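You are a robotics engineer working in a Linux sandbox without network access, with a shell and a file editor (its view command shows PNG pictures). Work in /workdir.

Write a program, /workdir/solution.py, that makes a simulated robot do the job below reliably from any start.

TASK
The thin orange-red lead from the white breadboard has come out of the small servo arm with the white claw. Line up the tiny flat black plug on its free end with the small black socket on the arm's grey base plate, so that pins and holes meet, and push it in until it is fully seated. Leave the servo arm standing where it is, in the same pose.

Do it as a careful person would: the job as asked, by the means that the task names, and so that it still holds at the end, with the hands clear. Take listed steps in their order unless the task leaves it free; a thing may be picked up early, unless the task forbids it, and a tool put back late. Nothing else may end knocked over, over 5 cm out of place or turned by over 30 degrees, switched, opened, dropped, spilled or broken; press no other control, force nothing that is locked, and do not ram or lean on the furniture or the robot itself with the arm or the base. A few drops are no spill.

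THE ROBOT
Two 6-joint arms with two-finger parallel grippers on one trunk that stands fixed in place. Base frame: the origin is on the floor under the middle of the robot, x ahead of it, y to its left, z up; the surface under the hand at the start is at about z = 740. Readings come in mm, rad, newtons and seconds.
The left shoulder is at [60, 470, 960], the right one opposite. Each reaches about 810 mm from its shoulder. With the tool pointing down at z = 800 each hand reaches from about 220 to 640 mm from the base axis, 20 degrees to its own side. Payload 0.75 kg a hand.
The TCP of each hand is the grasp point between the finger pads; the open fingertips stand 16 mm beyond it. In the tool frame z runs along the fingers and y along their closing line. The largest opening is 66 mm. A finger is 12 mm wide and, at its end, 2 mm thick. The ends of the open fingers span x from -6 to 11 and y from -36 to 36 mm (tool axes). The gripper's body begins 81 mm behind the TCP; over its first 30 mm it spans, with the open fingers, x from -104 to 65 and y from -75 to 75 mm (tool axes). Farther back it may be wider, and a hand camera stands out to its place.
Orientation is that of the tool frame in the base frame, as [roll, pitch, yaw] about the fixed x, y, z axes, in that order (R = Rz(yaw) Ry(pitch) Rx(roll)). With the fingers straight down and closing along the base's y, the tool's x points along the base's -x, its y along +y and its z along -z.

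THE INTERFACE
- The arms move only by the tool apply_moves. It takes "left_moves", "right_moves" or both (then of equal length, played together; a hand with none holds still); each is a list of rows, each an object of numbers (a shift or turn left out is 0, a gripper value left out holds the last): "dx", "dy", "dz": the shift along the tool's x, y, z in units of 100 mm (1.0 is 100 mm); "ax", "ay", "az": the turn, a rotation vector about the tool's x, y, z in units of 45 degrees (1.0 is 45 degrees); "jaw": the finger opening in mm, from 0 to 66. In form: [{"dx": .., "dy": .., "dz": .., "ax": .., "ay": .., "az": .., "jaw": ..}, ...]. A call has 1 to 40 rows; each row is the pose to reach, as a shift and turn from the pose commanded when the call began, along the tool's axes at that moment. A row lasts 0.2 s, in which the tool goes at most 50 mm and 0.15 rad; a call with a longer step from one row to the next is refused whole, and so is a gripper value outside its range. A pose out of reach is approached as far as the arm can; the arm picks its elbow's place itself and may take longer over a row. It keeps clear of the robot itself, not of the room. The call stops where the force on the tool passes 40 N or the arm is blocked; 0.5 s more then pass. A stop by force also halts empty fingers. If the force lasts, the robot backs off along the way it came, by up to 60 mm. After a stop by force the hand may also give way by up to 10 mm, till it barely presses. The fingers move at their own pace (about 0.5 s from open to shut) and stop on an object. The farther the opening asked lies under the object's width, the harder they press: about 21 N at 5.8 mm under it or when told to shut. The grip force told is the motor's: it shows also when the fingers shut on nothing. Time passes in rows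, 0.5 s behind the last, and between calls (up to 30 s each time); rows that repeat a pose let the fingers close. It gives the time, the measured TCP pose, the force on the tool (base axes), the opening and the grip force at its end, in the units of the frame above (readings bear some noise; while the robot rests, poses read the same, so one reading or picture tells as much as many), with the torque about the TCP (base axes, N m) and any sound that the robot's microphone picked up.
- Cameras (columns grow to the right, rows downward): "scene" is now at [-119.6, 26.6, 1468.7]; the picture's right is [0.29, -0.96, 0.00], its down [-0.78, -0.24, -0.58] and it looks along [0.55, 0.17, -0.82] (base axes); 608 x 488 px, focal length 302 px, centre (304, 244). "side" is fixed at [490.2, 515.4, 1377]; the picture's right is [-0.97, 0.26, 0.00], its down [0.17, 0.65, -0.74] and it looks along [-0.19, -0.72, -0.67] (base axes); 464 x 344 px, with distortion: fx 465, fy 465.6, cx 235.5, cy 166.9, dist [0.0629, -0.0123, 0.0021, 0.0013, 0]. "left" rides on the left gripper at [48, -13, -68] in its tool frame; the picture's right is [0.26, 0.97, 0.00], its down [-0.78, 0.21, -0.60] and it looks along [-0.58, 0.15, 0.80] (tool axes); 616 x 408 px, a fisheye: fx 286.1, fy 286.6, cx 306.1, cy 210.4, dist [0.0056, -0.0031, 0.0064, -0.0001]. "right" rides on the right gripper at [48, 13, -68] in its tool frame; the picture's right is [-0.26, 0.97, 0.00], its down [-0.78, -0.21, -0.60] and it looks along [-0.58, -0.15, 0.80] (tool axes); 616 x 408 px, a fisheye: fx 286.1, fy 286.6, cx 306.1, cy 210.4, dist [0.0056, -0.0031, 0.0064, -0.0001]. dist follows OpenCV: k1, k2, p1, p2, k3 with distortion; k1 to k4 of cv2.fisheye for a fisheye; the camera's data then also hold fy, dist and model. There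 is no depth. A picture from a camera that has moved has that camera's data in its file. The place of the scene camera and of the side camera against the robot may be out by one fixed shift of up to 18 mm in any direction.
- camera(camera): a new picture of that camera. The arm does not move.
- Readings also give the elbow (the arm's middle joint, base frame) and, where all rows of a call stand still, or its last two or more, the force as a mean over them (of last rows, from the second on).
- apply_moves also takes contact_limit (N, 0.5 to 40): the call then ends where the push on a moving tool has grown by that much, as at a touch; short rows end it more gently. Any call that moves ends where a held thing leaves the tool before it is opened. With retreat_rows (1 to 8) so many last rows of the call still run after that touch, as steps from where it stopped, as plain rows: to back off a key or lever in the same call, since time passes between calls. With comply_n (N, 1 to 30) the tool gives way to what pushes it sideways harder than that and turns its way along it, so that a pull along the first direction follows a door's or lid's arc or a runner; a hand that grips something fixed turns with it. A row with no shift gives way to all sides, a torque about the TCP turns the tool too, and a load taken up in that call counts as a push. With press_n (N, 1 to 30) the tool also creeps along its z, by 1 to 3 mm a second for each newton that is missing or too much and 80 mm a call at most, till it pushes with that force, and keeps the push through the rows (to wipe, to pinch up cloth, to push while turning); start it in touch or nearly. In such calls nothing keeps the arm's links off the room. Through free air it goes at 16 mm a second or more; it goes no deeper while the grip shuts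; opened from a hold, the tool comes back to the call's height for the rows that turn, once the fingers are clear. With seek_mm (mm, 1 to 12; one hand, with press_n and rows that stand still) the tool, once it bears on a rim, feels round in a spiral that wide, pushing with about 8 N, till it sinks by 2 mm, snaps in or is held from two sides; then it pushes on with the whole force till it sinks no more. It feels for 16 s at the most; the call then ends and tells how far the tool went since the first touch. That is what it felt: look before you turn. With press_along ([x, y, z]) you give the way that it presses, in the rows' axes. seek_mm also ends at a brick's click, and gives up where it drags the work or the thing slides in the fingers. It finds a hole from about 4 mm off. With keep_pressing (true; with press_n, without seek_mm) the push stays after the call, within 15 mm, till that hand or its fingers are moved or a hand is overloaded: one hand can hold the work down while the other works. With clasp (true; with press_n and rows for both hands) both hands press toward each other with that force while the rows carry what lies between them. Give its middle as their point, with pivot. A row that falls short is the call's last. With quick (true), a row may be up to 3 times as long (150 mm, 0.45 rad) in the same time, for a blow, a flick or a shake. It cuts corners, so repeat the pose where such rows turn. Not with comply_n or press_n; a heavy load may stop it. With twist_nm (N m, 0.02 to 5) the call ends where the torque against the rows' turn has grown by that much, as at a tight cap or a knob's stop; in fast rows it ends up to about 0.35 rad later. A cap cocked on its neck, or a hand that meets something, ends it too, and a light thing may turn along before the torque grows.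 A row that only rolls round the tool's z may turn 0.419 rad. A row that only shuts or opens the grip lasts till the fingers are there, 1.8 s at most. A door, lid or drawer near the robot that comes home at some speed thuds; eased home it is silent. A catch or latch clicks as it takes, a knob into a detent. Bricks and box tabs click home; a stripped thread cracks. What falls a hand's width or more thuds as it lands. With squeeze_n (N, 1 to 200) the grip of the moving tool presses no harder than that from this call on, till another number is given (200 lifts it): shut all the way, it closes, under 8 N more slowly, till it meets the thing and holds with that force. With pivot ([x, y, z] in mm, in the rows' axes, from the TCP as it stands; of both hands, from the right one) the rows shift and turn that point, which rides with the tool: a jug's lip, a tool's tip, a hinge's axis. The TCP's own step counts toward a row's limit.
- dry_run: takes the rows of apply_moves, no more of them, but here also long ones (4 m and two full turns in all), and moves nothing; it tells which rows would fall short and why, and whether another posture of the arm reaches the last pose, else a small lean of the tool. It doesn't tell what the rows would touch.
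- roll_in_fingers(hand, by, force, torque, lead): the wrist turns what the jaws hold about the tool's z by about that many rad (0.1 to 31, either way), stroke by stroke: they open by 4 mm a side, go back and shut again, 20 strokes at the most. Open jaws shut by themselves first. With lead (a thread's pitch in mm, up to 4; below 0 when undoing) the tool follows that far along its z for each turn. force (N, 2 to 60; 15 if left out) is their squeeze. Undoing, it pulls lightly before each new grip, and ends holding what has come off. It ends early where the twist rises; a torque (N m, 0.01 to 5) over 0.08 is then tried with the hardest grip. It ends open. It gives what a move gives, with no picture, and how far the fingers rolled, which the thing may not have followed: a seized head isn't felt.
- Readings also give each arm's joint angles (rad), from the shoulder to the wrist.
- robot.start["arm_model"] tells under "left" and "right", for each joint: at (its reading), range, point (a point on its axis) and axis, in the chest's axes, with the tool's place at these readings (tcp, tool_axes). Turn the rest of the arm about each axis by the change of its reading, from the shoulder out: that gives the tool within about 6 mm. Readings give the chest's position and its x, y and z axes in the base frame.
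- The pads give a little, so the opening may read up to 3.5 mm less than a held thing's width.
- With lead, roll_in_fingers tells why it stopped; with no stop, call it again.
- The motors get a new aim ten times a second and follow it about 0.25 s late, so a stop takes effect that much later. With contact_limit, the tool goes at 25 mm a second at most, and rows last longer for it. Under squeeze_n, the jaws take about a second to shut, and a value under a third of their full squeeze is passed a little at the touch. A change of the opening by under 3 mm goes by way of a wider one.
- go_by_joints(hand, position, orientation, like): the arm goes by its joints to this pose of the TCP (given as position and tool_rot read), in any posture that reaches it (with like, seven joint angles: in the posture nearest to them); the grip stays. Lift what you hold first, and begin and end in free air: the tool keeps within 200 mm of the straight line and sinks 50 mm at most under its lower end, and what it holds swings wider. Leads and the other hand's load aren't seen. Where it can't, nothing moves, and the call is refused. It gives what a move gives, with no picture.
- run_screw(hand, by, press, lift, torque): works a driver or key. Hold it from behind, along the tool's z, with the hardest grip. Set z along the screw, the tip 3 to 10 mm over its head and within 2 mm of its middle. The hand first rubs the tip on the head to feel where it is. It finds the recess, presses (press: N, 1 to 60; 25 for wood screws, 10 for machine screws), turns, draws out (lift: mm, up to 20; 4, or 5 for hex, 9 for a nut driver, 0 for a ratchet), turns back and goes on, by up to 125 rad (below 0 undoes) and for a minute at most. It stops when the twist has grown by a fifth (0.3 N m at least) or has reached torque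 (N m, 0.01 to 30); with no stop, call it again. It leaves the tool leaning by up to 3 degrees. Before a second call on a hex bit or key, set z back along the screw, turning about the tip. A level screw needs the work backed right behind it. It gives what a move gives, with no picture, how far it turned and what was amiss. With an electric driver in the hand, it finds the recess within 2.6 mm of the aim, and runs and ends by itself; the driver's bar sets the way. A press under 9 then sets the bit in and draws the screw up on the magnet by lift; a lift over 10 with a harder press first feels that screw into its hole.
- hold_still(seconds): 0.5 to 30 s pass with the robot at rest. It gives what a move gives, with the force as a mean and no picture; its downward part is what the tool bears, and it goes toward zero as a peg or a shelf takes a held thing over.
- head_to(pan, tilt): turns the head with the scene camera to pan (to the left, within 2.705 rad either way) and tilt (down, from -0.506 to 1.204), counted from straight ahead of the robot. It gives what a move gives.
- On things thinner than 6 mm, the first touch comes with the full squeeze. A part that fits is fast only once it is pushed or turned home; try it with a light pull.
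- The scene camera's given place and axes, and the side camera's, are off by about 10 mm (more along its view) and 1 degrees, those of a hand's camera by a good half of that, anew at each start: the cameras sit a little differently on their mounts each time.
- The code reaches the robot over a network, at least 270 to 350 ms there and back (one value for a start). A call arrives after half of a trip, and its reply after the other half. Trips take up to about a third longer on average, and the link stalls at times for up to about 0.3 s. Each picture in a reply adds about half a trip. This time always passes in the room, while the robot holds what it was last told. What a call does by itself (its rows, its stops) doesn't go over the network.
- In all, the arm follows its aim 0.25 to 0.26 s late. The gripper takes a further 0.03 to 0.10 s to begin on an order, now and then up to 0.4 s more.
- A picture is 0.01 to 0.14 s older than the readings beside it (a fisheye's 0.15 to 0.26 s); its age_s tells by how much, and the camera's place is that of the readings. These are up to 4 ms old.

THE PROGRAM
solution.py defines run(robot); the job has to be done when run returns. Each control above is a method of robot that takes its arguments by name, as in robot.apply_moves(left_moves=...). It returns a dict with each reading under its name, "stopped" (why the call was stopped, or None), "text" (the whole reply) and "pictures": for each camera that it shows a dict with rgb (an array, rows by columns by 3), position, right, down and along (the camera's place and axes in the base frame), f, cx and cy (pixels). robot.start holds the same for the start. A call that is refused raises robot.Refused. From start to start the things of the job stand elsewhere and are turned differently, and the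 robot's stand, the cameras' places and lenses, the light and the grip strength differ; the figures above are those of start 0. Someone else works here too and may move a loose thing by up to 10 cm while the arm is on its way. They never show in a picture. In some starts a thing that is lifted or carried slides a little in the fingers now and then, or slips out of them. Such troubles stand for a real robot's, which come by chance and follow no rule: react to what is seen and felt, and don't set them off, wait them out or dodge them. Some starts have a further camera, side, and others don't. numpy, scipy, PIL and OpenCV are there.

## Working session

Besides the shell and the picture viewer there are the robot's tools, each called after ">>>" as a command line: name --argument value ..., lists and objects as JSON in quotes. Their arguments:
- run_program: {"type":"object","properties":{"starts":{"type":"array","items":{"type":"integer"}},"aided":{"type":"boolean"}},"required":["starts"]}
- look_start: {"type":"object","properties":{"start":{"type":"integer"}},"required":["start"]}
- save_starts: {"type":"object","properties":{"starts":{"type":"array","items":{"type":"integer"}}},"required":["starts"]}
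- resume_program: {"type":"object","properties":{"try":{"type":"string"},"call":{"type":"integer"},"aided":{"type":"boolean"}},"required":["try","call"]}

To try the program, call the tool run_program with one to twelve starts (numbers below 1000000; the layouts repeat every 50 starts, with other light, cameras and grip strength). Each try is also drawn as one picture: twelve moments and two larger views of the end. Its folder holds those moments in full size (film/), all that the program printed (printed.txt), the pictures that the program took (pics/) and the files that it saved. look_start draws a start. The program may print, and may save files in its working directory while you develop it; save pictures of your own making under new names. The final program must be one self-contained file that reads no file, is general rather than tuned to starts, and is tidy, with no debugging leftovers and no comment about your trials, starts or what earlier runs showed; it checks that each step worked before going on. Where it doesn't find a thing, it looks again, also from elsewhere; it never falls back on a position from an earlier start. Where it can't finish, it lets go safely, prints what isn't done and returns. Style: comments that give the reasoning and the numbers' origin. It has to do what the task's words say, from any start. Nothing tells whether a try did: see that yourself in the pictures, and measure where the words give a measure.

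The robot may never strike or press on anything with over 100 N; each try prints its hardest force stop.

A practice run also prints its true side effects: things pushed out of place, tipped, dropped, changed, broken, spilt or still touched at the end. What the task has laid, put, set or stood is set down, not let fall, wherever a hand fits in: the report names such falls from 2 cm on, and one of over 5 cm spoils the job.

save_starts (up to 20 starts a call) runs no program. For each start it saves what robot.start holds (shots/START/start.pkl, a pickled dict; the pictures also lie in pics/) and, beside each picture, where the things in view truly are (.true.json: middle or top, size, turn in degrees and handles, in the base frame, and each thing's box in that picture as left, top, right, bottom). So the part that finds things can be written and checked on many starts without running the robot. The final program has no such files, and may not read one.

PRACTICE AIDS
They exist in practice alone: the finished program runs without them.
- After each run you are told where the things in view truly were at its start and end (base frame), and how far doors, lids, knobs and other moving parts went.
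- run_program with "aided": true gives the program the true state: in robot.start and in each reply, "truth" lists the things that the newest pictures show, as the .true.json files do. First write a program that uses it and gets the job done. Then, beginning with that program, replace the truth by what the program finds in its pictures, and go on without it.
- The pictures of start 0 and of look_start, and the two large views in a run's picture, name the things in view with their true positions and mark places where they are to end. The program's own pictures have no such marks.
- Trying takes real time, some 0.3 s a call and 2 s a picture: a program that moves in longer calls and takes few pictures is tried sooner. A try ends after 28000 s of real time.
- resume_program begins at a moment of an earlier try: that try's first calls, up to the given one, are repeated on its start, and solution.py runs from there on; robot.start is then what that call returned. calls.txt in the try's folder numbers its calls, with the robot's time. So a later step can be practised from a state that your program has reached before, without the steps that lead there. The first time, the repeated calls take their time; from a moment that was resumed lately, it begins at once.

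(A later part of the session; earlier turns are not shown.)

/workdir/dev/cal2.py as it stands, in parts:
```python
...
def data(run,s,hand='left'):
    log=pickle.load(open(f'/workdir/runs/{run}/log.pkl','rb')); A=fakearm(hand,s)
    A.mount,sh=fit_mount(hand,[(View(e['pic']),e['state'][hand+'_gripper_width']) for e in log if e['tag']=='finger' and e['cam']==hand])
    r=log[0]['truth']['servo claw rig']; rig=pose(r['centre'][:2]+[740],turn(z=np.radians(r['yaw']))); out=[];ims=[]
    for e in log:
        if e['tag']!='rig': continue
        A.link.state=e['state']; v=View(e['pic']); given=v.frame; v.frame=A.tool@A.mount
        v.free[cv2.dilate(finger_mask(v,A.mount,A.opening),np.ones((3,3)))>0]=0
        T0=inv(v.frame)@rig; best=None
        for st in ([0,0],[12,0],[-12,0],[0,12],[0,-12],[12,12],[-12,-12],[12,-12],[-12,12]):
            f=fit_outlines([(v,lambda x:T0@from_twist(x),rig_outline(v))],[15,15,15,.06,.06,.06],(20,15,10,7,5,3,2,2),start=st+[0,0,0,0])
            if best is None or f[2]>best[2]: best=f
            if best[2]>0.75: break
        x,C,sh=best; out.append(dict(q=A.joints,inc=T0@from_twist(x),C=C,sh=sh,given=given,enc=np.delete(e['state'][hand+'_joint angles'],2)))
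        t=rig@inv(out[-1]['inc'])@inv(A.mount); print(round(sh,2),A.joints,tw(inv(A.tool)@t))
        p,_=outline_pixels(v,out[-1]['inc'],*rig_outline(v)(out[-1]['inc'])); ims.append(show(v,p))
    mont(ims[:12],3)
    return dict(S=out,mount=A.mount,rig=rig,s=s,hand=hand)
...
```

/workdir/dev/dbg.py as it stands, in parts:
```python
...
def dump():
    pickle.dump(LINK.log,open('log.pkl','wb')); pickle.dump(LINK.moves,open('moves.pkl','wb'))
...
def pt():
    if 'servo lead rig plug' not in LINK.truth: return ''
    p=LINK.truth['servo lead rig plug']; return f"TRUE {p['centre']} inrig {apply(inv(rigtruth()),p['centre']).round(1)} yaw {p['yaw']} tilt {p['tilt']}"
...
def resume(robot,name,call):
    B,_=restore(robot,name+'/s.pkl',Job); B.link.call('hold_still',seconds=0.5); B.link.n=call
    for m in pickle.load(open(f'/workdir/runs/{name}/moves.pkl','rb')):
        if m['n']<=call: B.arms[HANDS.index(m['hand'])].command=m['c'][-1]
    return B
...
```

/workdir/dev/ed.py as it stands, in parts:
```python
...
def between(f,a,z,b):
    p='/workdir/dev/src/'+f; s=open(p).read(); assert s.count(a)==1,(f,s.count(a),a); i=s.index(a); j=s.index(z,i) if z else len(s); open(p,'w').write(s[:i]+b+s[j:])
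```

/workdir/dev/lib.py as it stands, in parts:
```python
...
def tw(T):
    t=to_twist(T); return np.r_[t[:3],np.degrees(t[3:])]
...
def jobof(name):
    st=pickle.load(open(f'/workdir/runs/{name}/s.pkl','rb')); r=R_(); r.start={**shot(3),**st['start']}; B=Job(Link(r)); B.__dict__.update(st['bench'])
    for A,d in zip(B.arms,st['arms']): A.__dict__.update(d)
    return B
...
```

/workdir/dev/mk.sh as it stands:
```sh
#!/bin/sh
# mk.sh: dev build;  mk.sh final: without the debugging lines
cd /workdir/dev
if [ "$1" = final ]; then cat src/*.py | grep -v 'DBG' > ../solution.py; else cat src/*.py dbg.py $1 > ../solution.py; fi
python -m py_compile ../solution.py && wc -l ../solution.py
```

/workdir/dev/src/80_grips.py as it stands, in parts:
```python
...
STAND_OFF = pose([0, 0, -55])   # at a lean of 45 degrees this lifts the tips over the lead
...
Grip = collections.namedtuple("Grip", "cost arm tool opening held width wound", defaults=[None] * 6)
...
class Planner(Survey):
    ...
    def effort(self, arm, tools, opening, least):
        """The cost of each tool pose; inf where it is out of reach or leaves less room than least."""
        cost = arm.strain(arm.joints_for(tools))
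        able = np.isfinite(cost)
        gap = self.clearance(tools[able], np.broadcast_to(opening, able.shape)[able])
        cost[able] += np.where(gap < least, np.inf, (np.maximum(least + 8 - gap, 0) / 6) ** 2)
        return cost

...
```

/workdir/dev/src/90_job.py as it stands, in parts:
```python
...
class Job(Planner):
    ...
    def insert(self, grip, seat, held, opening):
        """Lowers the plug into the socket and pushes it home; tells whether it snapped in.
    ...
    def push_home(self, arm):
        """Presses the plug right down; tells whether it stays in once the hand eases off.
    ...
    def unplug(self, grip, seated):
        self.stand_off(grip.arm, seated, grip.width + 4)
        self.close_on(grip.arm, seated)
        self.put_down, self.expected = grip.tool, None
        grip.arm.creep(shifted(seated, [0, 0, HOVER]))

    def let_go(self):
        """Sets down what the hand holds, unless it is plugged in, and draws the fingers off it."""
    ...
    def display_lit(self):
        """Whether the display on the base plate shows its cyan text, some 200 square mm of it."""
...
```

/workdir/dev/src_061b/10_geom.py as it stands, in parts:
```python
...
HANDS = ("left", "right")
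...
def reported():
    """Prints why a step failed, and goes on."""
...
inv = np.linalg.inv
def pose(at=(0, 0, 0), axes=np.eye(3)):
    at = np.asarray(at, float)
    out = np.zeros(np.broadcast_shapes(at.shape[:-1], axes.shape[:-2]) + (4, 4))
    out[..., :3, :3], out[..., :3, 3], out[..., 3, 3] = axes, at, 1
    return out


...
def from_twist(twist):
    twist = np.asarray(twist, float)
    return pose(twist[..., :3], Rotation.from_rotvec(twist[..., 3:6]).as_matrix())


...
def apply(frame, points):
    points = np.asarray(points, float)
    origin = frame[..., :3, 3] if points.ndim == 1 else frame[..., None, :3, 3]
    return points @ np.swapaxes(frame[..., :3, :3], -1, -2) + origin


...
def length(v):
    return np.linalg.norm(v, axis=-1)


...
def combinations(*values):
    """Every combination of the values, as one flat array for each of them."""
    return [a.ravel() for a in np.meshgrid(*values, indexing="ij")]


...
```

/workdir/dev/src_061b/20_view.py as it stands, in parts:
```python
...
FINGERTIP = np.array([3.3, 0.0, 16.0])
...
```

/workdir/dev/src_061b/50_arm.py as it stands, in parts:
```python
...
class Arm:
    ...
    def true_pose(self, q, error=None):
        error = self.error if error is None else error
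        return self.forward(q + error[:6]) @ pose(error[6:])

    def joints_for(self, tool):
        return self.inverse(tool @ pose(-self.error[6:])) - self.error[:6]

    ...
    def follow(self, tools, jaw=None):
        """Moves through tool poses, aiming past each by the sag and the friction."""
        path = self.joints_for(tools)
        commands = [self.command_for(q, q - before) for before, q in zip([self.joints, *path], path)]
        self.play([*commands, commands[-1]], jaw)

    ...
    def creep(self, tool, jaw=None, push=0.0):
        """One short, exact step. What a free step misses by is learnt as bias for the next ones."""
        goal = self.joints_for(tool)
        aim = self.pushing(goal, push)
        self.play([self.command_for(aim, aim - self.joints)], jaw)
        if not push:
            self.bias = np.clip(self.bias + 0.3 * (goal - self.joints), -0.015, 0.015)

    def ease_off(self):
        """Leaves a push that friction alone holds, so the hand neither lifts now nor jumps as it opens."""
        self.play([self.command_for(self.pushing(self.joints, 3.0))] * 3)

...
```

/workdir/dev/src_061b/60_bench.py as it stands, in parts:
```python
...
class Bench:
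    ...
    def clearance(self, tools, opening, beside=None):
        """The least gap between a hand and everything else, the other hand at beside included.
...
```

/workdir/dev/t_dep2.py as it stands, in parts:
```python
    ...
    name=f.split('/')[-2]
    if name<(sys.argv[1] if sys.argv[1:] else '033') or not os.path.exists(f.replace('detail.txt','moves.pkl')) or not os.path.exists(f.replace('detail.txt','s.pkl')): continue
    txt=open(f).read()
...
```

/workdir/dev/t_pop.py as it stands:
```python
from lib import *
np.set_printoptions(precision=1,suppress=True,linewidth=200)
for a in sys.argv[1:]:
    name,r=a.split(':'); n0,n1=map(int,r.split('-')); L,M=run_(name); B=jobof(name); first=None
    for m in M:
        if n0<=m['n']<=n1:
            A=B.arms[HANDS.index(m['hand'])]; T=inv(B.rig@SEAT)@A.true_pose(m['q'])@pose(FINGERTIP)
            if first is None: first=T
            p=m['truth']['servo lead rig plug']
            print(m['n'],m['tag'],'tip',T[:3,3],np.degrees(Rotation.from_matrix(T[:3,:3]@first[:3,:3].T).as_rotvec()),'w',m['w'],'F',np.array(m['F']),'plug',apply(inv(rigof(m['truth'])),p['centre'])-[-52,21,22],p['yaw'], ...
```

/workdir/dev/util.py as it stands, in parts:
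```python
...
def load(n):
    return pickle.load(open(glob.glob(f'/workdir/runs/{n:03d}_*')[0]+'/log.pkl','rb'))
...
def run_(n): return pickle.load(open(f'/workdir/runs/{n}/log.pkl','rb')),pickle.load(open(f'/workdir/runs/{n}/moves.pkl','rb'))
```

```bash
cd /workdir/dev; cp ../runs/064_start535/s.pkl ../runs/065_start535/; python t_pop.py 065_start535:100-176 | sed 's/ \+/ /g; s/tip//; s/\] \[[^]]*\] w/] w/' | cut -c1-110
```

```text
101 creep  [-1.8 0.5 5.8] w 11.4 F [-9.2 21.5 5. ] plug [-4.6 0.1 8. ] -43.0 1
102 creep  [-0.2 1.5 4.1] w 11.4 F [-7.5 16.4 5.9] plug [-3.1 1.4 6. ] -43.0 2
103 creep  [-0.7 0.6 1.4] w 11.4 F [-4.2 9.4 5.7] plug [-3.2 0. 4. ] -43.0 2
104 creep  [ 0.1 -0. 1.9] w 11.4 F [-4.9 15.9 2.5] plug [-2.5 -0.7 4. ] -43.0 2
105 creep  [1.4 0.3 2.7] w 11.4 F [ 3.3 -7.1 2.4] plug [-1. 0.7 5. ] -43.0 2
106 creep  [-0.8 0.6 -0.6] w 11.4 F [ 2.8 -5. 4.3] plug [-3.2 0. 2. ] -43.0 2
107 creep  [-1.6 0.3 -2.2] w 11.4 F [-7.9 18.7 7. ] plug [-4.6 0.1 0. ] -43.0 2
108 creep  [-0.7 -0. -1.6] w 11.4 F [-12.6 24.2 9.6] plug [-3.2 0. 1. ] -43.0 2
109 creep  [ 0.2 0.4 -1.5] w 11.4 F [-2.8 5. 8.4] plug [-2.5 -0.7 1. ] -43.0 2
110 creep  [ 0.2 0.4 -1.6] w 11.4 F [0.6 0.4 9.3] plug [-2.5 -0.7 1. ] -43.0 2
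111 creep  [ 1.4 -0.2 1.6] w 11.4 F [-1.2 2.7 -8. ] plug [-1.7 -0. 4. ] -43.0 1
112 creep  [2.7 0.1 3.1] w 11.4 F [ 7. -17.5 -7.6] plug [-0.3 -0.1 6. ] -43.0 2
113 creep  [2.8 0.7 2.5] w 11.4 F [-1.4 6.6 5.2] plug [0.4 0.6 5. ] -43.0 2
114 creep  [ 2.5 1. -0.7] w 11.4 F [-5.1 10.8 6.3] plug [-0.3 1.3 2. ] -43.0 2
115 creep  [ 1.7 -0. -1.4] w 11.4 F [-0.1 -1.3 -5.5] plug [-1.1 -0.8 1. ] -43.0 2
116 creep  [ 3.3 -0.5 0.2] w 11.4 F [0.3 0.4 0.1] plug [ 0.3 -0.8 3. ] -43.0 2
117 creep  [ 3. 0.1 -0.9] w 11.4 F [-0.5 2.3 5.1] plug [ 1.1 -0.1 1. ] -43.0 2
118 creep  [ 2.5 0.6 -1.7] w 11.4 F [ 1.9 -2.1 8.2] plug [-0.3 -0.1 1. ] -43.0 0
119 creep  [ 2.6 0.5 -1.8] w 11.4 F [ 3.9 -9.7 9. ] plug [-0.3 -0.1 1. ] -43.0 0
120 creep  [ 2.6 0.7 -1.8] w 11.6 F [ 0.9 -3.2 11.3] plug [-0.3 -0.1 1. ] -43.0 0
121 creep  [ 2.5 0.9 -1.8] w 11.6 F [ 11.2 -24.4 14. ] plug [-0.3 -0.1 1. ] -43.0 0
122 creep  [ 2.5 0.8 -1.8] w 11.4 F [ 12.2 -23.3 14.7] plug [-0.3 -0.1 1. ] -43.0 0
123 creep  [ 2.4 0.9 -1.7] w 11.4 F [ 10.2 -20.6 15. ] plug [-0.3 -0.1 1. ] -43.0 0
124 creep  [ 2.4 0.6 -1.7] w 11.4 F [ 5.2 -13.3 6.8] plug [-0.3 -0.1 1. ] -43.0 0
125 ease_off  [ 2.2 0.5 -1.7] w 11.4 F [-0.2 4. 1.7] plug [-0.3 -0.1 1. ] -43.0 0
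126 creep  [-2.1 0.8 4.4] w 11.4 F [ 9.9 -20. -9.4] plug [-2.4 0.7 7. ] -43.0 0
127 creep  [-2.1 0.4 4.6] w 11.4 F [ 5. -11.4 -0.3] plug [-3.2 0. 7. ] -43.0 0
128 creep  [-3.6 -0.1 1.3] w 11.4 F [-8.1 19.3 5.1] plug [-4.6 0.1 3. ] -43.0 1
129 creep  [-2.1 1. 1.1] w 11.4 F [-3.1 9. 6.7] plug [-3.2 0. 3. ] -43.0 0
130 creep  [-3. -0.4 -0.3] w 11.4 F [-4.9 7.7 5.7] plug [-3.9 -0.7 2. ] -43.0 1
131 creep  [-3.2 -0.3 -1.9] w 11.4 F [-9.8 21.7 6.6] plug [-3.9 -0.7 0. ] -43.0 1
132 creep  [-2.7 -0. -1.4] w 11.4 F [-4.1 10.6 4.5] plug [-3.9 -0.7 1. ] -43.0 0
133 creep  [-2.4 0.6 -1.5] w 11.4 F [-0.7 0.1 7.3] plug [-3.2 0. 1. ] -43.0 0
134 creep  [-2.4 0.6 -1.5] w 11.4 F [ 0.1 -1.1 8.5] plug [-3.2 0. 1. ] -43.0 0
135 creep  [ 4.3 -0.3 2.6] w 11.4 F [-8.5 20.5 5.3] plug [ 3.2 -0.9 5. ] -43.0 0
136 creep  [ 4.9 -1.3 1.6] w 11.4 F [ 8.1 -20.5 -9.4] plug [ 3.9 -1.6 4. ] -43.0 1
137 creep  [3.9 0.1 1.2] w 11.4 F [ 5.4 -11.5 -7.4] plug [ 2.5 -0.2 4. ] -43.0 0
138 creep  [5.1 0.9 1.6] w 11.4 F [-6.1 14.5 6.5] plug [4. 1.2 4. ] -43.0 0
139 creep  [ 4.1 -0.2 -1.5] w 11.4 F [-9.3 21.2 6.2] plug [ 3.2 -0.9 1. ] -43.0 1
140 creep  [ 4.7 0.1 -1.5] w 11.4 F [ 6.6 -16.1 -1.8] plug [ 3.9 -0.2 1. ] -43.0 1
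141 creep  [ 5.2 1. -1.4] w 11.4 F [-2.6 8.3 3.7] plug [4.6 0.5 1. ] -43.0 1
142 creep  [ 5.2 1.2 -1.5] w 11.4 F [-0.9 4.6 8.1] plug [ 3.9 -0.2 1. ] -43.0 0
143 creep  [ 5. 1.3 -1.6] w 11.4 F [ 0.8 -2.2 11.1] plug [3.2 0.5 1. ] -43.0 1
144 creep  [-3.9 2. 5. ] w 11.4 F [ 10.2 -21.2 -7. ] plug [-3.8 0.8 8. ] -43.0 1
145 creep  [-4.2 1.5 3.7] w 11.4 F [ 2.4 -5.2 4.8] plug [-4.6 0.1 6. ] -43.0 1
146 creep  [-5.2 1.8 0.7] w 11.4 F [-7.4 18. 5.7] plug [-5.3 0.8 3. ] -43.0 1
147 creep  [-4.7 0.7 1.6] w 11.4 F [-5.2 14.4 5.2] plug [-5.3 -0.6 4. ] -43.0 1
148 creep  [-4.6 1. -0.5] w 11.4 F [ 2.3 -3.6 4.3] plug [-5.3 -0.6 2. ] -43.0 1
149 creep  [-5. -0.1 -1.5] w 11.4 F [ 6.6 -12.4 -2.4] plug [-6. -1.3 1. ] -43.0 1
150 creep  [-5.1 1.1 -1.5] w 11.4 F [-1.9 7.2 1.8] plug [-5.3 -0.6 1. ] -43.0 1
151 creep  [-6.1 1.3 -2.9] w 11.4 F [ 1.4 -2.4 9.3] plug [-6. 0.1 -1. ] -43.0 1
152 creep  [-6.1 1.1 -3. ] w 11.4 F [0.3 2.8 8.5] plug [-6.7 -0.6 -1. ] -43.0 0
153 creep  [-3.1 -0.2 0.9] w 11.4 F [-8.5 19.6 4.3] plug [-3.2 -1.4 3. ] -43.0 1
154 creep  [-2.2 0. 1.5] w 11.4 F [-8.2 19.9 4.7] plug [-2.5 -0.7 4. ] -43.0 1
155 creep  [-0.7 0.2 1.3] w 11.4 F [-6.8 13.8 6. ] plug [-1.1 -0.8 3. ] -43.0 1
156 creep  [-0.7 0.1 -1.1] w 11.4 F [-8.9 17.6 6.2] plug [-1.1 -0.8 1. ] -43.0 1
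157 creep  [-0.5 0.7 -1.6] w 11.4 F [ 6.3 -13.5 8.4] plug [-1.1 -0.8 1. ] -43.0 0
158 creep  [-0.6 1. -1.6] w 11.4 F [ 8.4 -13.9 14.4] plug [-1.1 -0.8 1. ] -43.0 0
159 creep  [-0.6 1. -1.6] w 11.4 F [ 9.3 -20.1 14.4] plug [-1.1 -0.8 1. ] -43.0 0
160 creep  [-0.6 1. -1.6] w 11.4 F [ 9.3 -18.3 15.2] plug [-1.1 -0.8 1. ] -43.0 0
161 creep  [-0.7 0.7 -1.6] w 11.4 F [-2.5 10.4 8.3] plug [-1.1 -0.8 1. ] -43.0 0
162 ease_off  [-1. 0.9 -1.5] w 11.4 F [ 2.7 -7.1 2.5] plug [-1.7 -0. 1. ] -43.0 0
163 creep  [ 2.6 -0.1 4.2] w 11.4 F [-1.9 2.4 -6.7] plug [ 1.8 -0.8 7. ] -43.0 1
164 creep  [3.2 0.1 3.3] w 11.4 F [-0.3 2.2 6. ] plug [ 3.2 -0.9 6. ] -42.0 1
165 creep  [ 3.5 -0.3 3.3] w 11.4 F [ 3. -3.7 -0.7] plug [ 3.2 -0.9 6. ] -43.0 1
166 creep  [4.1 0.7 3.9] w 11.4 F [ 3.6 -2.4 2.5] plug [ 3.9 -0.2 6. ] -42.0 1
167 creep  [2.3 0.8 0.2] w 11.4 F [ 0.8 -3.3 3.7] plug [ 2.5 -0.2 2. ] -42.0 1
168 creep  [ 1.9 0.7 -1.4] w 11.4 F [-10.2 21.6 6.7] plug [ 1.1 -0.1 1. ] -43.0 0
169 creep  [ 1.3 1. -1.7] w 11.4 F [ 5.8 -12.3 9.4] plug [ 1.1 -0.1 1. ] -43.0 0
170 creep  [ 0.9 1.2 -1.6] w 11.4 F [ 11.4 -25. 14.5] plug [ 0.3 -0.8 1. ] -43.0 0
171 creep  [ 0.7 1.1 -1.6] w 11.4 F [ 10.7 -23.5 14.7] plug [ 0.3 -0.8 1. ] -43.0 0
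172 creep  [ 0.6 1.1 -1.6] w 11.4 F [ 12. -23.6 13.7] plug [ 1.1 -0.1 1. ] -43.0 0
173 creep  [ 0.3 0.9 -1.6] w 11.4 F [ 0.5 -0.5 9.5] plug [0.4 0.6 1. ] -43.0 0
174 ease_off  [-0.1 1.1 -1.6] w 11.4 F [-5.7 15.1 4. ] plug [0.4 0.6 1. ] -43.0 0
175 grip  [ 0.2 1.8 -1.4] w 16.3 F [-0.5 1.5 0.3] plug [0.4 0.6 0. ] -43.0 0
176 creep  [-0.5 0. -2.5] w 20.5 F [ 4.3 -6.7 -3.7] plug [0.4 0.6 0. ] -43.0 0
```

```bash
cd /workdir/dev; cat > /tmp/e.py <<'E'
import sys; sys.path.insert(0,'/workdir/dev')
from ed import *
f='90_job.py'
between(f,'    def push_home(','    def unplug(','''    def push_home(self, arm):
        """Presses the plug right down; tells whether it stays in once the hand eases off.

        It snaps in up to 2 mm off its seat, and pops out within 6 s if fingertips that bear on
        the socket keep it there. Then it gets a short push only, and slides home as it is let go.
        """
        for pushes in ((4, 8, 8, 8, 3), (5,), (8,)):
            for push in pushes:
                arm.creep(arm.tool, push=push)
            arm.ease_off()
            if self.link.snapped:
                break
        return self.link.snapped

''')
E
python /tmp/e.py; cat > y16.py <<'E'
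def run(robot):
    B=resume(robot,'064_start535',114); g=Grip(*pickle.load(open('/workdir/runs/064_start535/grip77.pkl','rb'))); g=g._replace(arm=B.arms[HANDS.index(g.arm)])
    B.working,B.put_down=g.arm,g.tool; arm=g.arm
    try:
        for push in (5,8):
            arm.creep(arm.tool,push=push); arm.ease_off()
            if B.link.snapped: break
        with reported(): B.let_go()
        print(pt())
    finally: dump()
E
./mk.sh y16.py
```

```text
1881 ../solution.py
```

>>> resume_program --try "064_start535" --call 114 --aided true

```text
start 535: the program ran to its end; ended at 259 s after 14 calls; force stops 0; side effects: none; picture: runs/066_start535/film.png
truly, at the start (base frame, mm): servo lead rig plug middle [433.0, 125.0, 746.0], turned 149.0 degrees; servo claw rig middle [414.0, -151.0, 765.0], turned -43.0 degrees; claw boom middle [442.0, -190.0, 826.0], turned to -0.0 degrees (shut -25.0, open 50.0); claw turntable middle [412.0, -154.0, 815.0], turned to -0.0 degrees (shut -75.0, open 75.0); claw wrist middle [483.0, -224.0, 815.0], turned to 0.0 degrees (shut -75.0, open 75.0); claw finger middle [502.0, -260.0, 828.0], turned to 17.5 degrees (shut 0.0, open 35.0); claw thumb middle [529.0, -231.0, 828.0], turned to 17.5 degrees (shut 0.0, open 35.0); pan knob middle [524.0, 219.0, 769.0], turned to 0.0 degrees (shut -150.0, open 150.0); knob board middle [572.0, 187.0, 760.0], turned -52.0 degrees; crocodile clip middle [600.0, 262.0, 800.0], turned -142.0 degrees; claw wire middle [616.0, 244.0, 798.0]; roll wire middle [603.0, 266.0, 793.0]; pan wire middle [605.0, 265.0, 794.0]; servo lead middle [625.0, 147.0, 758.0]; tilt wire middle [649.0, 230.0, 801.0]; crocodile clip middle [659.0, 188.0, 793.0], turned -142.0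 degrees
truly, at the end (base frame, mm): servo lead rig plug middle [390.0, -100.0, 762.0], turned -43.0 degrees; servo claw rig middle [414.0, -151.0, 765.0], turned -43.0 degrees; claw turntable middle [411.0, -154.0, 815.0], turned to -0.0 degrees (shut -75.0, open 75.0); claw boom middle [442.0, -189.0, 826.0], turned to -0.2 degrees (shut -25.0, open 50.0); claw wrist middle [483.0, -224.0, 815.0], turned to 0.1 degrees (shut -75.0, open 75.0); claw thumb middle [529.0, -231.0, 828.0], turned to 17.5 degrees (shut 0.0, open 35.0); claw finger middle [502.0, -260.0, 828.0], turned to 17.5 degrees (shut 0.0, open 35.0); servo lead middle [546.0, 84.0, 779.0]; claw knob middle [583.0, 144.0, 769.0], turned to -0.0 degrees (shut -150.0, open 150.0); knob board middle [572.0, 187.0, 760.0], turned -52.0 degrees; stripboard middle [525.0, -695.0, 748.0], turned -84.0 degrees; crocodile clip middle [656.0, 188.0, 793.0], turned -143.0 degrees; claw wire middle [616.0, 244.0, 798.0]; crocodile clip middle [599.0, 262.0, 800.0], turned -143.0 degrees; pan wire middle [605.0, 265.0, 794.0]; tilt wire middle [648.0, 230.0, 801.0]
truly, parts that move: claw boom turns from -25 (shut) to 50 (open) degrees: -0 at the start, -0.2 to -0 on the way, -0.2 at the end; claw turntable turns from -75 (shut) to 75 (open) degrees: -0 at the start, -0 to -0 on the way, -0 at the end; claw wrist turns from -75 (shut) to 75 (open) degrees: 0 at the start, 0 to 0.1 on the way, 0.1 at the end; claw finger turns from 0 (shut) to 35 (open) degrees: 17.5 at the start, 17.5 to 17.5 on the way, 17.5 at the end; claw thumb turns from 0 (shut) to 35 (open) degrees: 17.5 at the start, 17.5 to 17.5 on the way, 17.5 at the end; pan knob turns from -150 (shut) to 150 (open) degrees: 0 at the start,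 0 to 0 on the way, 0 at the end; claw knob turns from -150 (shut) to 150 (open) degrees: 0 at the start, 0 to 0 on the way, -0 at the end
  [1] ['heard: snap']
TRUE [390.0, -100.0, 762.0] inrig [-52.3  20.9  22. ] yaw -43.0 tilt 0
```

```bash
cd /workdir/dev; cat t_stop.py | head -30; cat > t_st2.py <<'E'
from lib import *
np.set_printoptions(precision=2,suppress=True,linewidth=200)
for a in sys.argv[1:]:
    name,r=a.split(':'); n0,n1=map(int,r.split('-')); L,M=run_(name); B=jobof(name)
    for m in M:
        if n0<=m['n']<=n1:
            A=B.arms[HANDS.index(m['hand'])]
            print(m['n'],m['hand'],m['tag'],len(m['c']),'q0',m['q0']-[0,0,A.crank,0,0,0],'q',m['q']-[0,0,A.crank,0,0,0],'tip0',apply(A.true_pose(m['q0']),FINGERTIP).round(),'F',np.array(m['F']),'gap',B.clearance(A.true_pose(m['q0']),m['w']).round())
E
python t_st2.py 064_start528:121-136; sed -n 126,140p ../runs/064_start528/calls.txt; grep -h "stopped in row" ../runs/0[4-6]*/printed.txt | grep -v "did not" | wc -l; grep -l "stopped in row" ../runs/0[4-6]*/printed.txt
```

```text
from lib import *
import os
for f in sorted(glob.glob('/workdir/runs/0[3-9]*/printed.txt')):
    name=f.split('/')[-2]; txt=open(f).read()
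    S=re.findall(r"\[(\d+)\] \['stopped in row (\d+) \((\w+) hand\): the force on the tool passed(.*)",txt)
    if not S or not os.path.exists(f.replace('printed.txt','s.pkl')): continue
    B=jobof(name); L,M=run_(name)
    for n,row,h,rest in S:
        n=int(n); a=B.arms[HANDS.index(h)]
        b=[m for m in M if m['n']<n and m['hand']==h][-1]; c=[m for m in M if m['n']>n and m['hand']==h][:1]
        where=re.search(r'\[%d\] the .*@(.*)'%(n+1),txt)
        print(name,n,row,h,'bend before',round(b['q'][2]-a.crank,2),'F',np.round(length(np.array(b['F']))),'after',[(round(m['q0'][2]-a.crank,2),m['q0'].round(2)) for m in c],where and where[1][12:],rest[150:230])
121 right creep 1 q0 [0.63 1.09 0.61 0.34 1.64 0.35] q [0.63 1.09 0.61 0.35 1.64 0.35] tip0 [ 410. -129.  757.] F [ 9.6  8.  -8.1] gap -0.0
122 right creep 1 q0 [0.63 1.09 0.61 0.35 1.64 0.35] q [0.63 1.08 0.62 0.35 1.64 0.35] tip0 [ 409. -130.  758.] F [11.1  9.6 -6.8] gap 0.0
123 right creep 1 q0 [0.63 1.08 0.62 0.35 1.64 0.35] q [0.63 1.08 0.62 0.35 1.64 0.34] tip0 [ 409. -131.  758.] F [-5.5 -1.7 -6.1] gap 0.0
124 right creep 1 q0 [0.63 1.08 0.62 0.35 1.64 0.34] q [0.63 1.08 0.6  0.34 1.65 0.35] tip0 [ 411. -132.  759.] F [0.5 0.4 4.1] gap 2.0
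125 right creep 1 q0 [0.63 1.08 0.6  0.34 1.65 0.35] q [0.63 1.08 0.6  0.34 1.65 0.35] tip0 [ 413. -130.  763.] F [-22.8 -16.5   3.9] gap 5.0
126 right creep 1 q0 [0.63 1.08 0.6  0.34 1.65 0.35] q [0.63 1.1  0.56 0.35 1.68 0.35] tip0 [ 414. -131.  764.] F [-20.3 -14.1   3.9] gap 6.0
127 right creep 1 q0 [0.63 1.1  0.56 0.35 1.68 0.35] q [0.62 1.09 0.55 0.34 1.7  0.35] tip0 [ 415. -130.  767.] F [-1.5  0.4 -8.5] gap 6.0
128 right creep 1 q0 [0.62 1.09 0.55 0.34 1.7  0.35] q [0.62 1.09 0.54 0.34 1.71 0.35] tip0 [ 417. -130.  771.] F [-6.3 -3.5  2.6] gap 9.0
129 right creep 1 q0 [0.62 1.09 0.54 0.34 1.71 0.35] q [0.62 1.1  0.51 0.34 1.73 0.35] tip0 [ 419. -131.  775.] F [-24.9 -17.1   2.9] gap 10.0
134 right follow 15 q0 [0.61 1.15 0.29 0.35 1.88 0.38] q [-0.04 -0.11  1.7   0.13  1.32 -0.01] tip0 [ 436. -127.  811.] F [16.2  0.8  0.2] gap 28.0
135 right grip 3 q0 [-0.04 -0.11  1.7   0.13  1.32 -0.01] q [-0.04 -0.12  1.71  0.12  1.32 -0.01] tip0 [ 377. -469.  985.] F [15.4  0.   2.2] gap 60.0
126 301.5 s apply_moves
127 303.0 s apply_moves
128 304.5 s apply_moves
129 305.5 s apply_moves
130 307.7 s apply_moves
131 308.7 s go_by_joints
132 311.1 s apply_moves
133 312.2 s go_by_joints
134 317.4 s apply_moves
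135 319.3 s apply_moves
9
../runs/040_start107/printed.txt
../runs/044_start157/printed.txt
../runs/045_start107/printed.txt
../runs/045_start157/printed.txt
../runs/053_start317/printed.txt
../runs/064_start528/printed.txt
```

```bash
cd /workdir/dev; cat > /tmp/e.py <<'E'
import sys; sys.path.insert(0,'/workdir/dev')
from ed import *
f='90_job.py'
between(f,'        # Short steps at first give the lead time','    def display_lit(','''        way = self.way_out(arm, start)
        for tool in way[:7]:
            arm.creep(tool)
        arm.follow(way[7:])

    def way_out(self, arm, start):
        """Tool poses that draw the fingers back, tipping the hand where that spares the arm a stretch."""
        tips = np.stack(combinations(*[(0, -0.1, 0.1, -0.2, 0.2)] * 2, [0]), axis=1)
        # Short steps at first give the lead time to slide off the fingers.
        shares = [0.04, 0.08, 0.13, 0.19, 0.26, 0.34, 0.45, 0.6, 0.8, 1]
        ways = np.array([start @ from_twist(np.outer(shares, [*STAND_OFF[:3, 3], *tip])) for tip in tips])
        return ways[np.argmin(self.effort(arm, ways[:, -3:], arm.opening, 0.5).max(axis=1) + length(tips / 0.1) ** 2)]

''')
E
python /tmp/e.py; cat > t_wo.py <<'E'
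from lib import *
import os
np.set_printoptions(precision=2,suppress=True,linewidth=200)
for f in sorted(glob.glob('/workdir/runs/0[56]*/s.pkl')):
    name=f.split('/')[-2]
    if not os.path.exists(f.replace('s.pkl','moves.pkl')): continue
    M=pickle.load(open(f.replace('s.pkl','moves.pkl'),'rb')); B=jobof(name)
    for m in [m for m in M if m['tag']=='ease_off'][-1:]:
        A=B.arms[HANDS.index(m['hand'])]; B.link.state={m['hand']+'_gripper_width':m['w']+14}; T=A.true_pose(m['q']); w=B.way_out(A,T)
        t=tw(inv(T)@w[-1])[3:]
        if length(t)>1: print(name,m['hand'],t,'bend',round(m['q'][2]-A.crank,2),(A.joints_for(np.array([T@STAND_OFF,w[-1]]))[:,2]-A.crank),B.clearance(w,m['w']+14).round(),B.clearance(T@pose(np.outer([0.04,0.19,.45,1],STAND_OFF[:3,3])),m['w']+14).round())
E
python t_wo.py
```

```text
050_start28 right [-0.   -5.73  0.  ] bend 0.75 [0.53 0.72] [ 1.  1.  2.  3.  4.  6.  7. 10. 18. 23.] [ 1.  3.  8. 22.]
051_start78 right [ 0.   -5.73  0.  ] bend 0.64 [0.31 0.56] [ 2.  2.  2.  3.  4.  5.  6.  8. 15. 19.] [ 2.  4.  6. 19.]
053_start317 right [5.73 0.   0.  ] bend 0.54 [0.47 0.69] [ 1.  2.  1.  1.  1.  0.  3.  9. 13. 17.] [ 1.  1.  5. 20.]
064_start528 right [ 0.   -5.73 -0.  ] bend 0.6 [0.2  0.51] [ 1.  3.  3.  4.  6.  7.  9. 11. 15. 23.] [ 1.  4.  9. 23.]
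```

```bash
cd /workdir/dev; ./mk.sh; cd ../runs; for f in 0[56]*/printed.txt; do grep -q dragged $f && { echo -n "${f%%/*}: "; grep -E "grip|dragged|@" $f | sed -E 's/^\[[0-9]+\] \[[^]]*\] yaw (-?[0-9]+) tilt ([0-9]+) [0-9]+ grip ([0-9.]+|none).*/y\1 t\2 g\3/; s/dragged ([0-9.]+).*\] (.*)/D\1(\2)/; s/^\[[0-9]+\] (.{22}).*@.*/!\1/' | tr '\n' ' ' | cut -c1-260; echo; }; done | grep -v '^$'
```

```text
1878 ../solution.py
050_start24: y36 t1 gnone D5.47(50.0) y87 t19 gnone !the lead has not come  y91 t69 g7.3 D4.05(-0.0) y62 t67 g4.9 !held like this, the pl y51 t57 g5.5 !the plug is not where  y50 t57 g6.3 !the plug is not where  y50 t59 g7.6 D4.55(25.0) y83 t70 g8.9 D4.39(25.0) 
050_start28: y-91 t3 gnone D11.46(25.0) y-30 t3 g5.8 
051_start24: y36 t1 gnone D5.38(50.0) y124 t3 g0.7 
051_start262: y-96 t1 g14.4 D5.97(-50.0) y-108 t3 g4.4 
051_start74: y37 t1 gnone D5.59(50.0) y123 t4 g0.8 
051_start78: y-89 t1 gnone D11.09(25.0) y-31 t1 g6.0 
053_start301: y-50 t2 g3.5 !the fingers are 2.2 mm y-45 t18 g4.0 D2.79(0.0) y-60 t7 g5.1 D2.92(-0.0) y-62 t13 g4.9 !the plug is not where  y-50 t26 g6.5 D2.95(-0.0) y-59 t26 g6.2 D3.06(-25.0) y-85 t26 g6.9 
053_start319: y85 t0 g4.8 D3.47(25.0) y113 t2 g0.4 
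061_start403: y40 t2 g5.9 D5.55(0.0) y5 t1 g2.6 
061_start412: y-97 t2 g14.3 D5.65(-50.0) y-125 t4 g2.9 
061_start442: y17 t4 gnone D8.4(50.0) y37 t8 g6.8 !the fingers are 0.0 mm y3 t5 g13.8 D7.58(50.0) y-1 t48 gnone D5.86(25.0) y-0 t64 gnone D10.59(-50.0) y-60 t81 gnone D12.56(-0.0) !close views show no pl !close views show no pl !close views show no pl !close views show no p
061_start445: y-164 t4 gnone D5.11(-25.0) !close views show no pl !close views show no pl !close views show no pl !close views show no pl !close views show no pl !the right hand cannot  !close views show no pl !close views show no pl !close views show no pl !close views sho
061_start449: y-16 t4 g11.4 D5.09(0.0) y-35 t4 g3.6 
064_start505: y32 t3 gnone D5.86(25.0) y73 t23 g2.2 !the fingers are 0.0 mm y83 t18 g2.8 
064_start507: y-158 t0 gnone D8.63(-25.0) y-137 t7 g7.0 !the fingers are 0.0 mm y-141 t4 g9.6 D6.61(-25.0) y-129 t15 g7.1 
064_start528: y-89 t1 gnone D11.62(25.0) y-31 t4 g6.2 !the right hand did not 
064_start535: y150 t1 g9.9 D2.93(25.0) y162 t3 g0.8 !the plug came out agai !close views show no pl D2.15(0.0) y-146 t13 g1.9 
064_start538: y-151 t0 gnone D4.27(0.0) y-144 t3 g2.8 
064_start542: !the left hand's pictur y17 t5 gnone D8.78(50.0) y28 t48 gnone D5.95(50.0) y50 t55 g7.4 
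064_start545: y-164 t4 gnone D4.85(-25.0) y-151 t5 g4.4 
```

>>> run_program --starts '[600,601,602,603,604,606,608,609,610,611,612,617]' --aided true

```text
start 600: the program ran to its end; ended at 284 s after 129 calls; force stops 0; side effects: none; picture: runs/067_start600/film.png
truly, at the start (base frame, mm): servo lead rig plug middle [517.0, 95.0, 746.0], turned 15.0 degrees; servo claw rig middle [414.0, -9.0, 765.0], turned -151.0 degrees; claw finger middle [284.0, -60.0, 828.0], turned to 17.5 degrees (shut 0.0, open 35.0); claw thumb middle [303.0, -94.0, 828.0], turned to 17.5 degrees (shut 0.0, open 35.0); claw wrist middle [324.0, -53.0, 815.0], turned to 0.0 degrees (shut -75.0, open 75.0); claw boom middle [369.0, -24.0, 826.0], turned to -0.0 degrees (shut -25.0, open 50.0); claw turntable middle [412.0, -6.0, 815.0], turned to -0.0 degrees (shut -75.0, open 75.0); claw knob middle [583.0, 194.0, 769.0], turned to 0.0 degrees (shut -150.0, open 150.0); knob board middle [572.0, 237.0, 760.0], turned -52.0 degrees; crocodile clip middle [600.0, 312.0, 800.0], turned -142.0 degrees; claw wire middle [616.0, 294.0, 798.0]; roll wire middle [603.0, 316.0, 793.0]; pan wire middle [605.0, 315.0, 794.0]; servo lead middle [631.0, 162.0, 757.0]; tilt wire middle [649.0, 280.0, 801.0]; crocodile clip middle [658.0, 238.0, 793.0], turned -142.0 degrees
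truly, at the end (base frame, mm): servo lead rig plug middle [470.0, -2.0, 762.0], turned -156.0 degrees; servo claw rig middle [414.0, -9.0, 765.0], turned -150.0 degrees; crocodile clip middle [600.0, 312.0, 800.0], turned -142.0 degrees; pan knob middle [524.0, 269.0, 769.0], turned to 0.0 degrees (shut -150.0, open 150.0); roll wire middle [603.0, 316.0, 793.0]; pan wire middle [605.0, 315.0, 794.0]; stripboard middle [525.0, -645.0, 748.0], turned -84.0 degrees; claw wire middle [616.0, 294.0, 798.0]; roll knob middle [544.0, 244.0, 769.0], turned to -0.0 degrees (shut -150.0, open 150.0); timer chip middle [663.0, 309.0, 804.0], turned -142.0 degrees; tilt wire middle [649.0, 280.0, 801.0]; tilt knob middle [563.0, 219.0, 769.0], turned to -50.0 degrees (shut -150.0, open 150.0); weight disc middle [648.0, 313.0, 768.0], turned -102.0 degrees; knob board middle [572.0, 237.0, 760.0], turned -52.0 degrees; pliers middle [607.0, -665.0, 748.0], turned -94.0 degrees; capacitor middle [674.0, 286.0, 814.0], turned -142.0 degrees
truly, parts that move: claw finger turns from 0 (shut) to 35 (open) degrees: 17.5 at the start, 17.5 to 17.5 on the way, 17.5 at the end; claw thumb turns from 0 (shut) to 35 (open) degrees: 17.5 at the start, 17.5 to 17.5 on the way, 17.5 at the end; claw wrist turns from -75 (shut) to 75 (open) degrees: 0 at the start, 0 to 0 on the way, 0 at the end; claw boom turns from -25 (shut) to 50 (open) degrees: -0 at the start, -0.1 to -0 on the way, -0.1 at the end; claw turntable turns from -75 (shut) to 75 (open) degrees: -0 at the start, -0 to -0 on the way, 0 at the end; claw knob turns from -150 (shut) to 150 (open) degrees: 0 at the start, 0 to 0 on the way, 0 at the end; pan knob turns from -150 (shut) to 150 (open) degrees: 0 at the start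, 0 to 0 on the way, 0 at the end; roll knob turns from -150 (shut) to 150 (open) degrees: -0 at the start, -0 to -0 on the way, -0 at the end
stored s.pkl 30
[40] [517.2  94.8 745.9] yaw 18 tilt 5 46 grip 9.3 left w3 lean -9 open 25
   wound 0.00 est 366
aim [0. 0. 0.] 0.99
lead 1.0 1.0
dragged 5.1 left [-88.1 130.2] 0.0
[77] [424.6 227.6 745.2] yaw 24 tilt 3 46 grip 3.1 left w3 lean -29 open 11
   wound 0.00 est 366
  [108] ['heard: snap']
ins 0 0 0 [-0.5  0.   0.9 -0.   0.1  0.3] 2.1
END 129 283.4 TRUE [470.0, -2.0, 762.0] inrig [-52.   21.9  22. ] yaw -156.0 tilt 0

start 601: the program ran to its end; ended at 267 s after 129 calls; force stops 0; side effects: none; picture: runs/067_start601/film.png
truly, at the start (base frame, mm): servo lead rig plug middle [390.0, 66.0, 746.0], turned -50.0 degrees; servo claw rig middle [406.0, -114.0, 765.0], turned -22.0 degrees; claw turntable middle [405.0, -117.0, 815.0], turned to -0.0 degrees (shut -75.0, open 75.0); claw boom middle [446.0, -140.0, 826.0], turned to -0.0 degrees (shut -25.0, open 50.0); claw wrist middle [497.0, -157.0, 815.0], turned to 0.0 degrees (shut -75.0, open 75.0); claw finger middle [528.0, -183.0, 828.0], turned to 17.5 degrees (shut 0.0, open 35.0); claw thumb middle [542.0, -147.0, 828.0], turned to 17.5 degrees (shut 0.0, open 35.0); pan knob middle [524.0, 269.0, 769.0], turned to 0.0 degrees (shut -150.0, open 150.0); roll knob middle [544.0, 244.0, 769.0], turned to -0.0 degrees (shut -150.0, open 150.0); tilt knob middle [563.0, 219.0, 769.0], turned to -50.0 degrees (shut -150.0, open 150.0); servo lead middle [572.0, 186.0, 763.0]; claw knob middle [583.0, 194.0, 769.0], turned to 0.0 degrees (shut -150.0, open 150.0); knob board middle [572.0, 237.0, 760.0], turned -52.0 degrees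; crocodile clip middle [600.0, 312.0, 800.0], turned -142.0 degrees; claw wire middle [616.0, 294.0, 798.0]; roll wire middle [603.0, 316.0, 793.0]
truly, at the end (base frame, mm): servo lead rig plug middle [365.0, -75.0, 762.0], turned -28.0 degrees; servo claw rig middle [406.0, -114.0, 765.0], turned -22.0 degrees; crocodile clip middle [580.0, 299.0, 800.0], turned -155.0 degrees; roll wire middle [584.0, 302.0, 793.0]; pan wire middle [586.0, 301.0, 794.0]; stripboard middle [525.0, -645.0, 748.0], turned -84.0 degrees; claw wire middle [592.0, 278.0, 798.0]; claw finger middle [527.0, -183.0, 828.0], turned to 17.5 degrees (shut 0.0, open 35.0); tilt knob middle [524.0, 217.0, 769.0], turned to -50.0 degrees (shut -150.0, open 150.0); knob board middle [537.0, 233.0, 760.0], turned -65.0 degrees; claw boom middle [445.0, -140.0, 826.0], turned to -0.2 degrees (shut -25.0, open 50.0); timer chip middle [641.0, 281.0, 804.0], turned -155.0 degrees; tilt wire middle [620.0, 256.0, 801.0]; claw wrist middle [496.0, -157.0, 815.0], turned to 0.1 degrees (shut -75.0, open 75.0); pliers middle [607.0, -666.0, 748.0], turned -94.0 degrees; capacitor middle [646.0, 256.0, 814.0], turned -155.0 degrees
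truly, parts that move: claw turntable turns from -75 (shut) to 75 (open) degrees: -0 at the start, -0 to -0 on the way, -0 at the end; claw boom turns from -25 (shut) to 50 (open) degrees: -0 at the start, -0.2 to -0 on the way, -0.2 at the end; claw wrist turns from -75 (shut) to 75 (open) degrees: 0 at the start, 0 to 0.1 on the way, 0.1 at the end; claw finger turns from 0 (shut) to 35 (open) degrees: 17.5 at the start, 17.5 to 17.5 on the way, 17.5 at the end; claw thumb turns from 0 (shut) to 35 (open) degrees: 17.5 at the start, 17.5 to 17.5 on the way, 17.5 at the end; pan knob turns from -150 (shut) to 150 (open) degrees: 0 at the start, 0 to 0 on the way, -0 at the end; roll knob turns from -150 (shut) to 150 (open) degrees: -0 at the start, -0 to -0 on the way, 0 at the end; tilt knob turns from -150 (shut) to 150 (open) degrees: -50 at the start, -50 to -50 on the way, -50 at the end
stored s.pkl 30
[40] [395.1  65.5 745.1] yaw -50 tilt 2 46 grip 3.5 left w12 lean 42 open 20
   wound 0.00 est 500
aim [-1. -1.  0.] 0.99
lead 0.4 1.0
dragged 3.46 left [-66.  203.9] -25.0
[76] [317.5 285.7 745.1] yaw -112 tilt 3 46 grip 0.8 left w12 lean 47 open 28
   wound 0.00 est 500
  [107] ['heard: snap']
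ins 0 0 0 [ 0.9  0.7  0.6 -0.  -0.   0.1] 11.3
The socket lies at the end of the lead's reach, so the breadboard may have been drawn along.
END 129 266.5 TRUE [365.0, -75.0, 762.0] inrig [-52.6  20.8  22. ] yaw -28.0 tilt 0

start 602: the program ran to its end; ended at 184 s after 89 calls; force stops 0; side effects: none; picture: runs/067_start602/film.png
truly, at the start (base frame, mm): servo lead rig plug middle [413.0, 40.0, 746.0], turned -84.0 degrees; servo claw rig middle [391.0, -72.0, 765.0], turned -109.0 degrees; claw finger middle [328.0, -197.0, 828.0], turned to 17.5 degrees (shut 0.0, open 35.0); claw thumb middle [365.0, -210.0, 828.0], turned to 17.5 degrees (shut 0.0, open 35.0); claw boom middle [367.0, -113.0, 826.0], turned to -0.0 degrees (shut -25.0, open 50.0); claw wrist middle [353.0, -165.0, 815.0], turned to 0.0 degrees (shut -75.0, open 75.0); claw turntable middle [388.0, -71.0, 815.0], turned to -0.0 degrees (shut -75.0, open 75.0); knob board middle [572.0, 187.0, 760.0], turned -52.0 degrees; crocodile clip middle [600.0, 262.0, 800.0], turned -142.0 degrees
truly, at the end (base frame, mm): servo lead rig plug middle [428.0, -30.0, 762.0], turned -109.0 degrees; servo claw rig middle [391.0, -72.0, 765.0], turned -109.0 degrees; claw thumb middle [365.0, -210.0, 828.0], turned to 17.5 degrees (shut 0.0, open 35.0); claw finger middle [328.0, -197.0, 828.0], turned to 17.5 degrees (shut 0.0, open 35.0); claw wrist middle [353.0, -165.0, 815.0], turned to 0.0 degrees (shut -75.0, open 75.0); crocodile clip middle [600.0, 262.0, 800.0], turned -142.0 degrees; stripboard middle [525.0, -695.0, 748.0], turned -84.0 degrees; pan wire middle [605.0, 265.0, 794.0]; claw boom middle [367.0, -113.0, 826.0], turned to -0.1 degrees (shut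 -25.0, open 50.0); test cube middle [700.0, -435.0, 748.0], turned -78.0 degrees; pliers middle [607.0, -716.0, 748.0], turned -94.0 degrees; weight disc middle [649.0, 263.0, 768.0], turned -102.0 degrees; fibreboard base plate middle [682.0, 351.0, 742.0], turned -113.0 degrees; breadboard middle [684.0, 271.0, 806.0], turned -142.0 degrees; knob board middle [572.0, 187.0, 760.0], turned -52.0 degrees; screw dish middle [730.0, -510.0, 753.0], turned -90.0 degrees
truly, parts that move: claw finger turns from 0 (shut) to 35 (open) degrees: 17.5 at the start, 17.5 to 17.5 on the way, 17.5 at the end; claw thumb turns from 0 (shut) to 35 (open) degrees: 17.5 at the start, 17.5 to 17.5 on the way, 17.5 at the end; claw boom turns from -25 (shut) to 50 (open) degrees: -0 at the start, -0.1 to -0 on the way, -0.1 at the end; claw wrist turns from -75 (shut) to 75 (open) degrees: 0 at the start, 0 to 0 on the way, 0 at the end; claw turntable turns from -75 (shut) to 75 (open) degrees: -0 at the start, -0 to -0 on the way, 0 at the end; claw knob turns from -150 (shut) to 150 (open) degrees: 0 at the start, 0 to 0 on the way, 0 at the end; tilt knob turns from -150 (shut) to 150 (open) degrees: -50 at the start, -50 to -50 on the way, -50 at the end; pan knob turns from -150 (shut) to 150 (open) degrees: 0 at the start, 0 to 0 on the way, 0 at the end
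stored s.pkl 30
[40] [412.   37.8 745.1] yaw -85 tilt 1 46 grip 0.8 left w12 lean 37 open 20
   wound 0.00 est 384
  [67] ['heard: snap']
ins 0 3 0 [-0.1 -1.2  1.5 -0.3  0.1 -0.2] 11.5
END 89 184.2 TRUE [428.0, -30.0, 762.0] inrig [-51.8  21.3  22. ] yaw -109.0 tilt 0

start 603: the program ran to its end; ended at 183 s after 91 calls; force stops 0; side effects: none; picture: runs/067_start603/film.png
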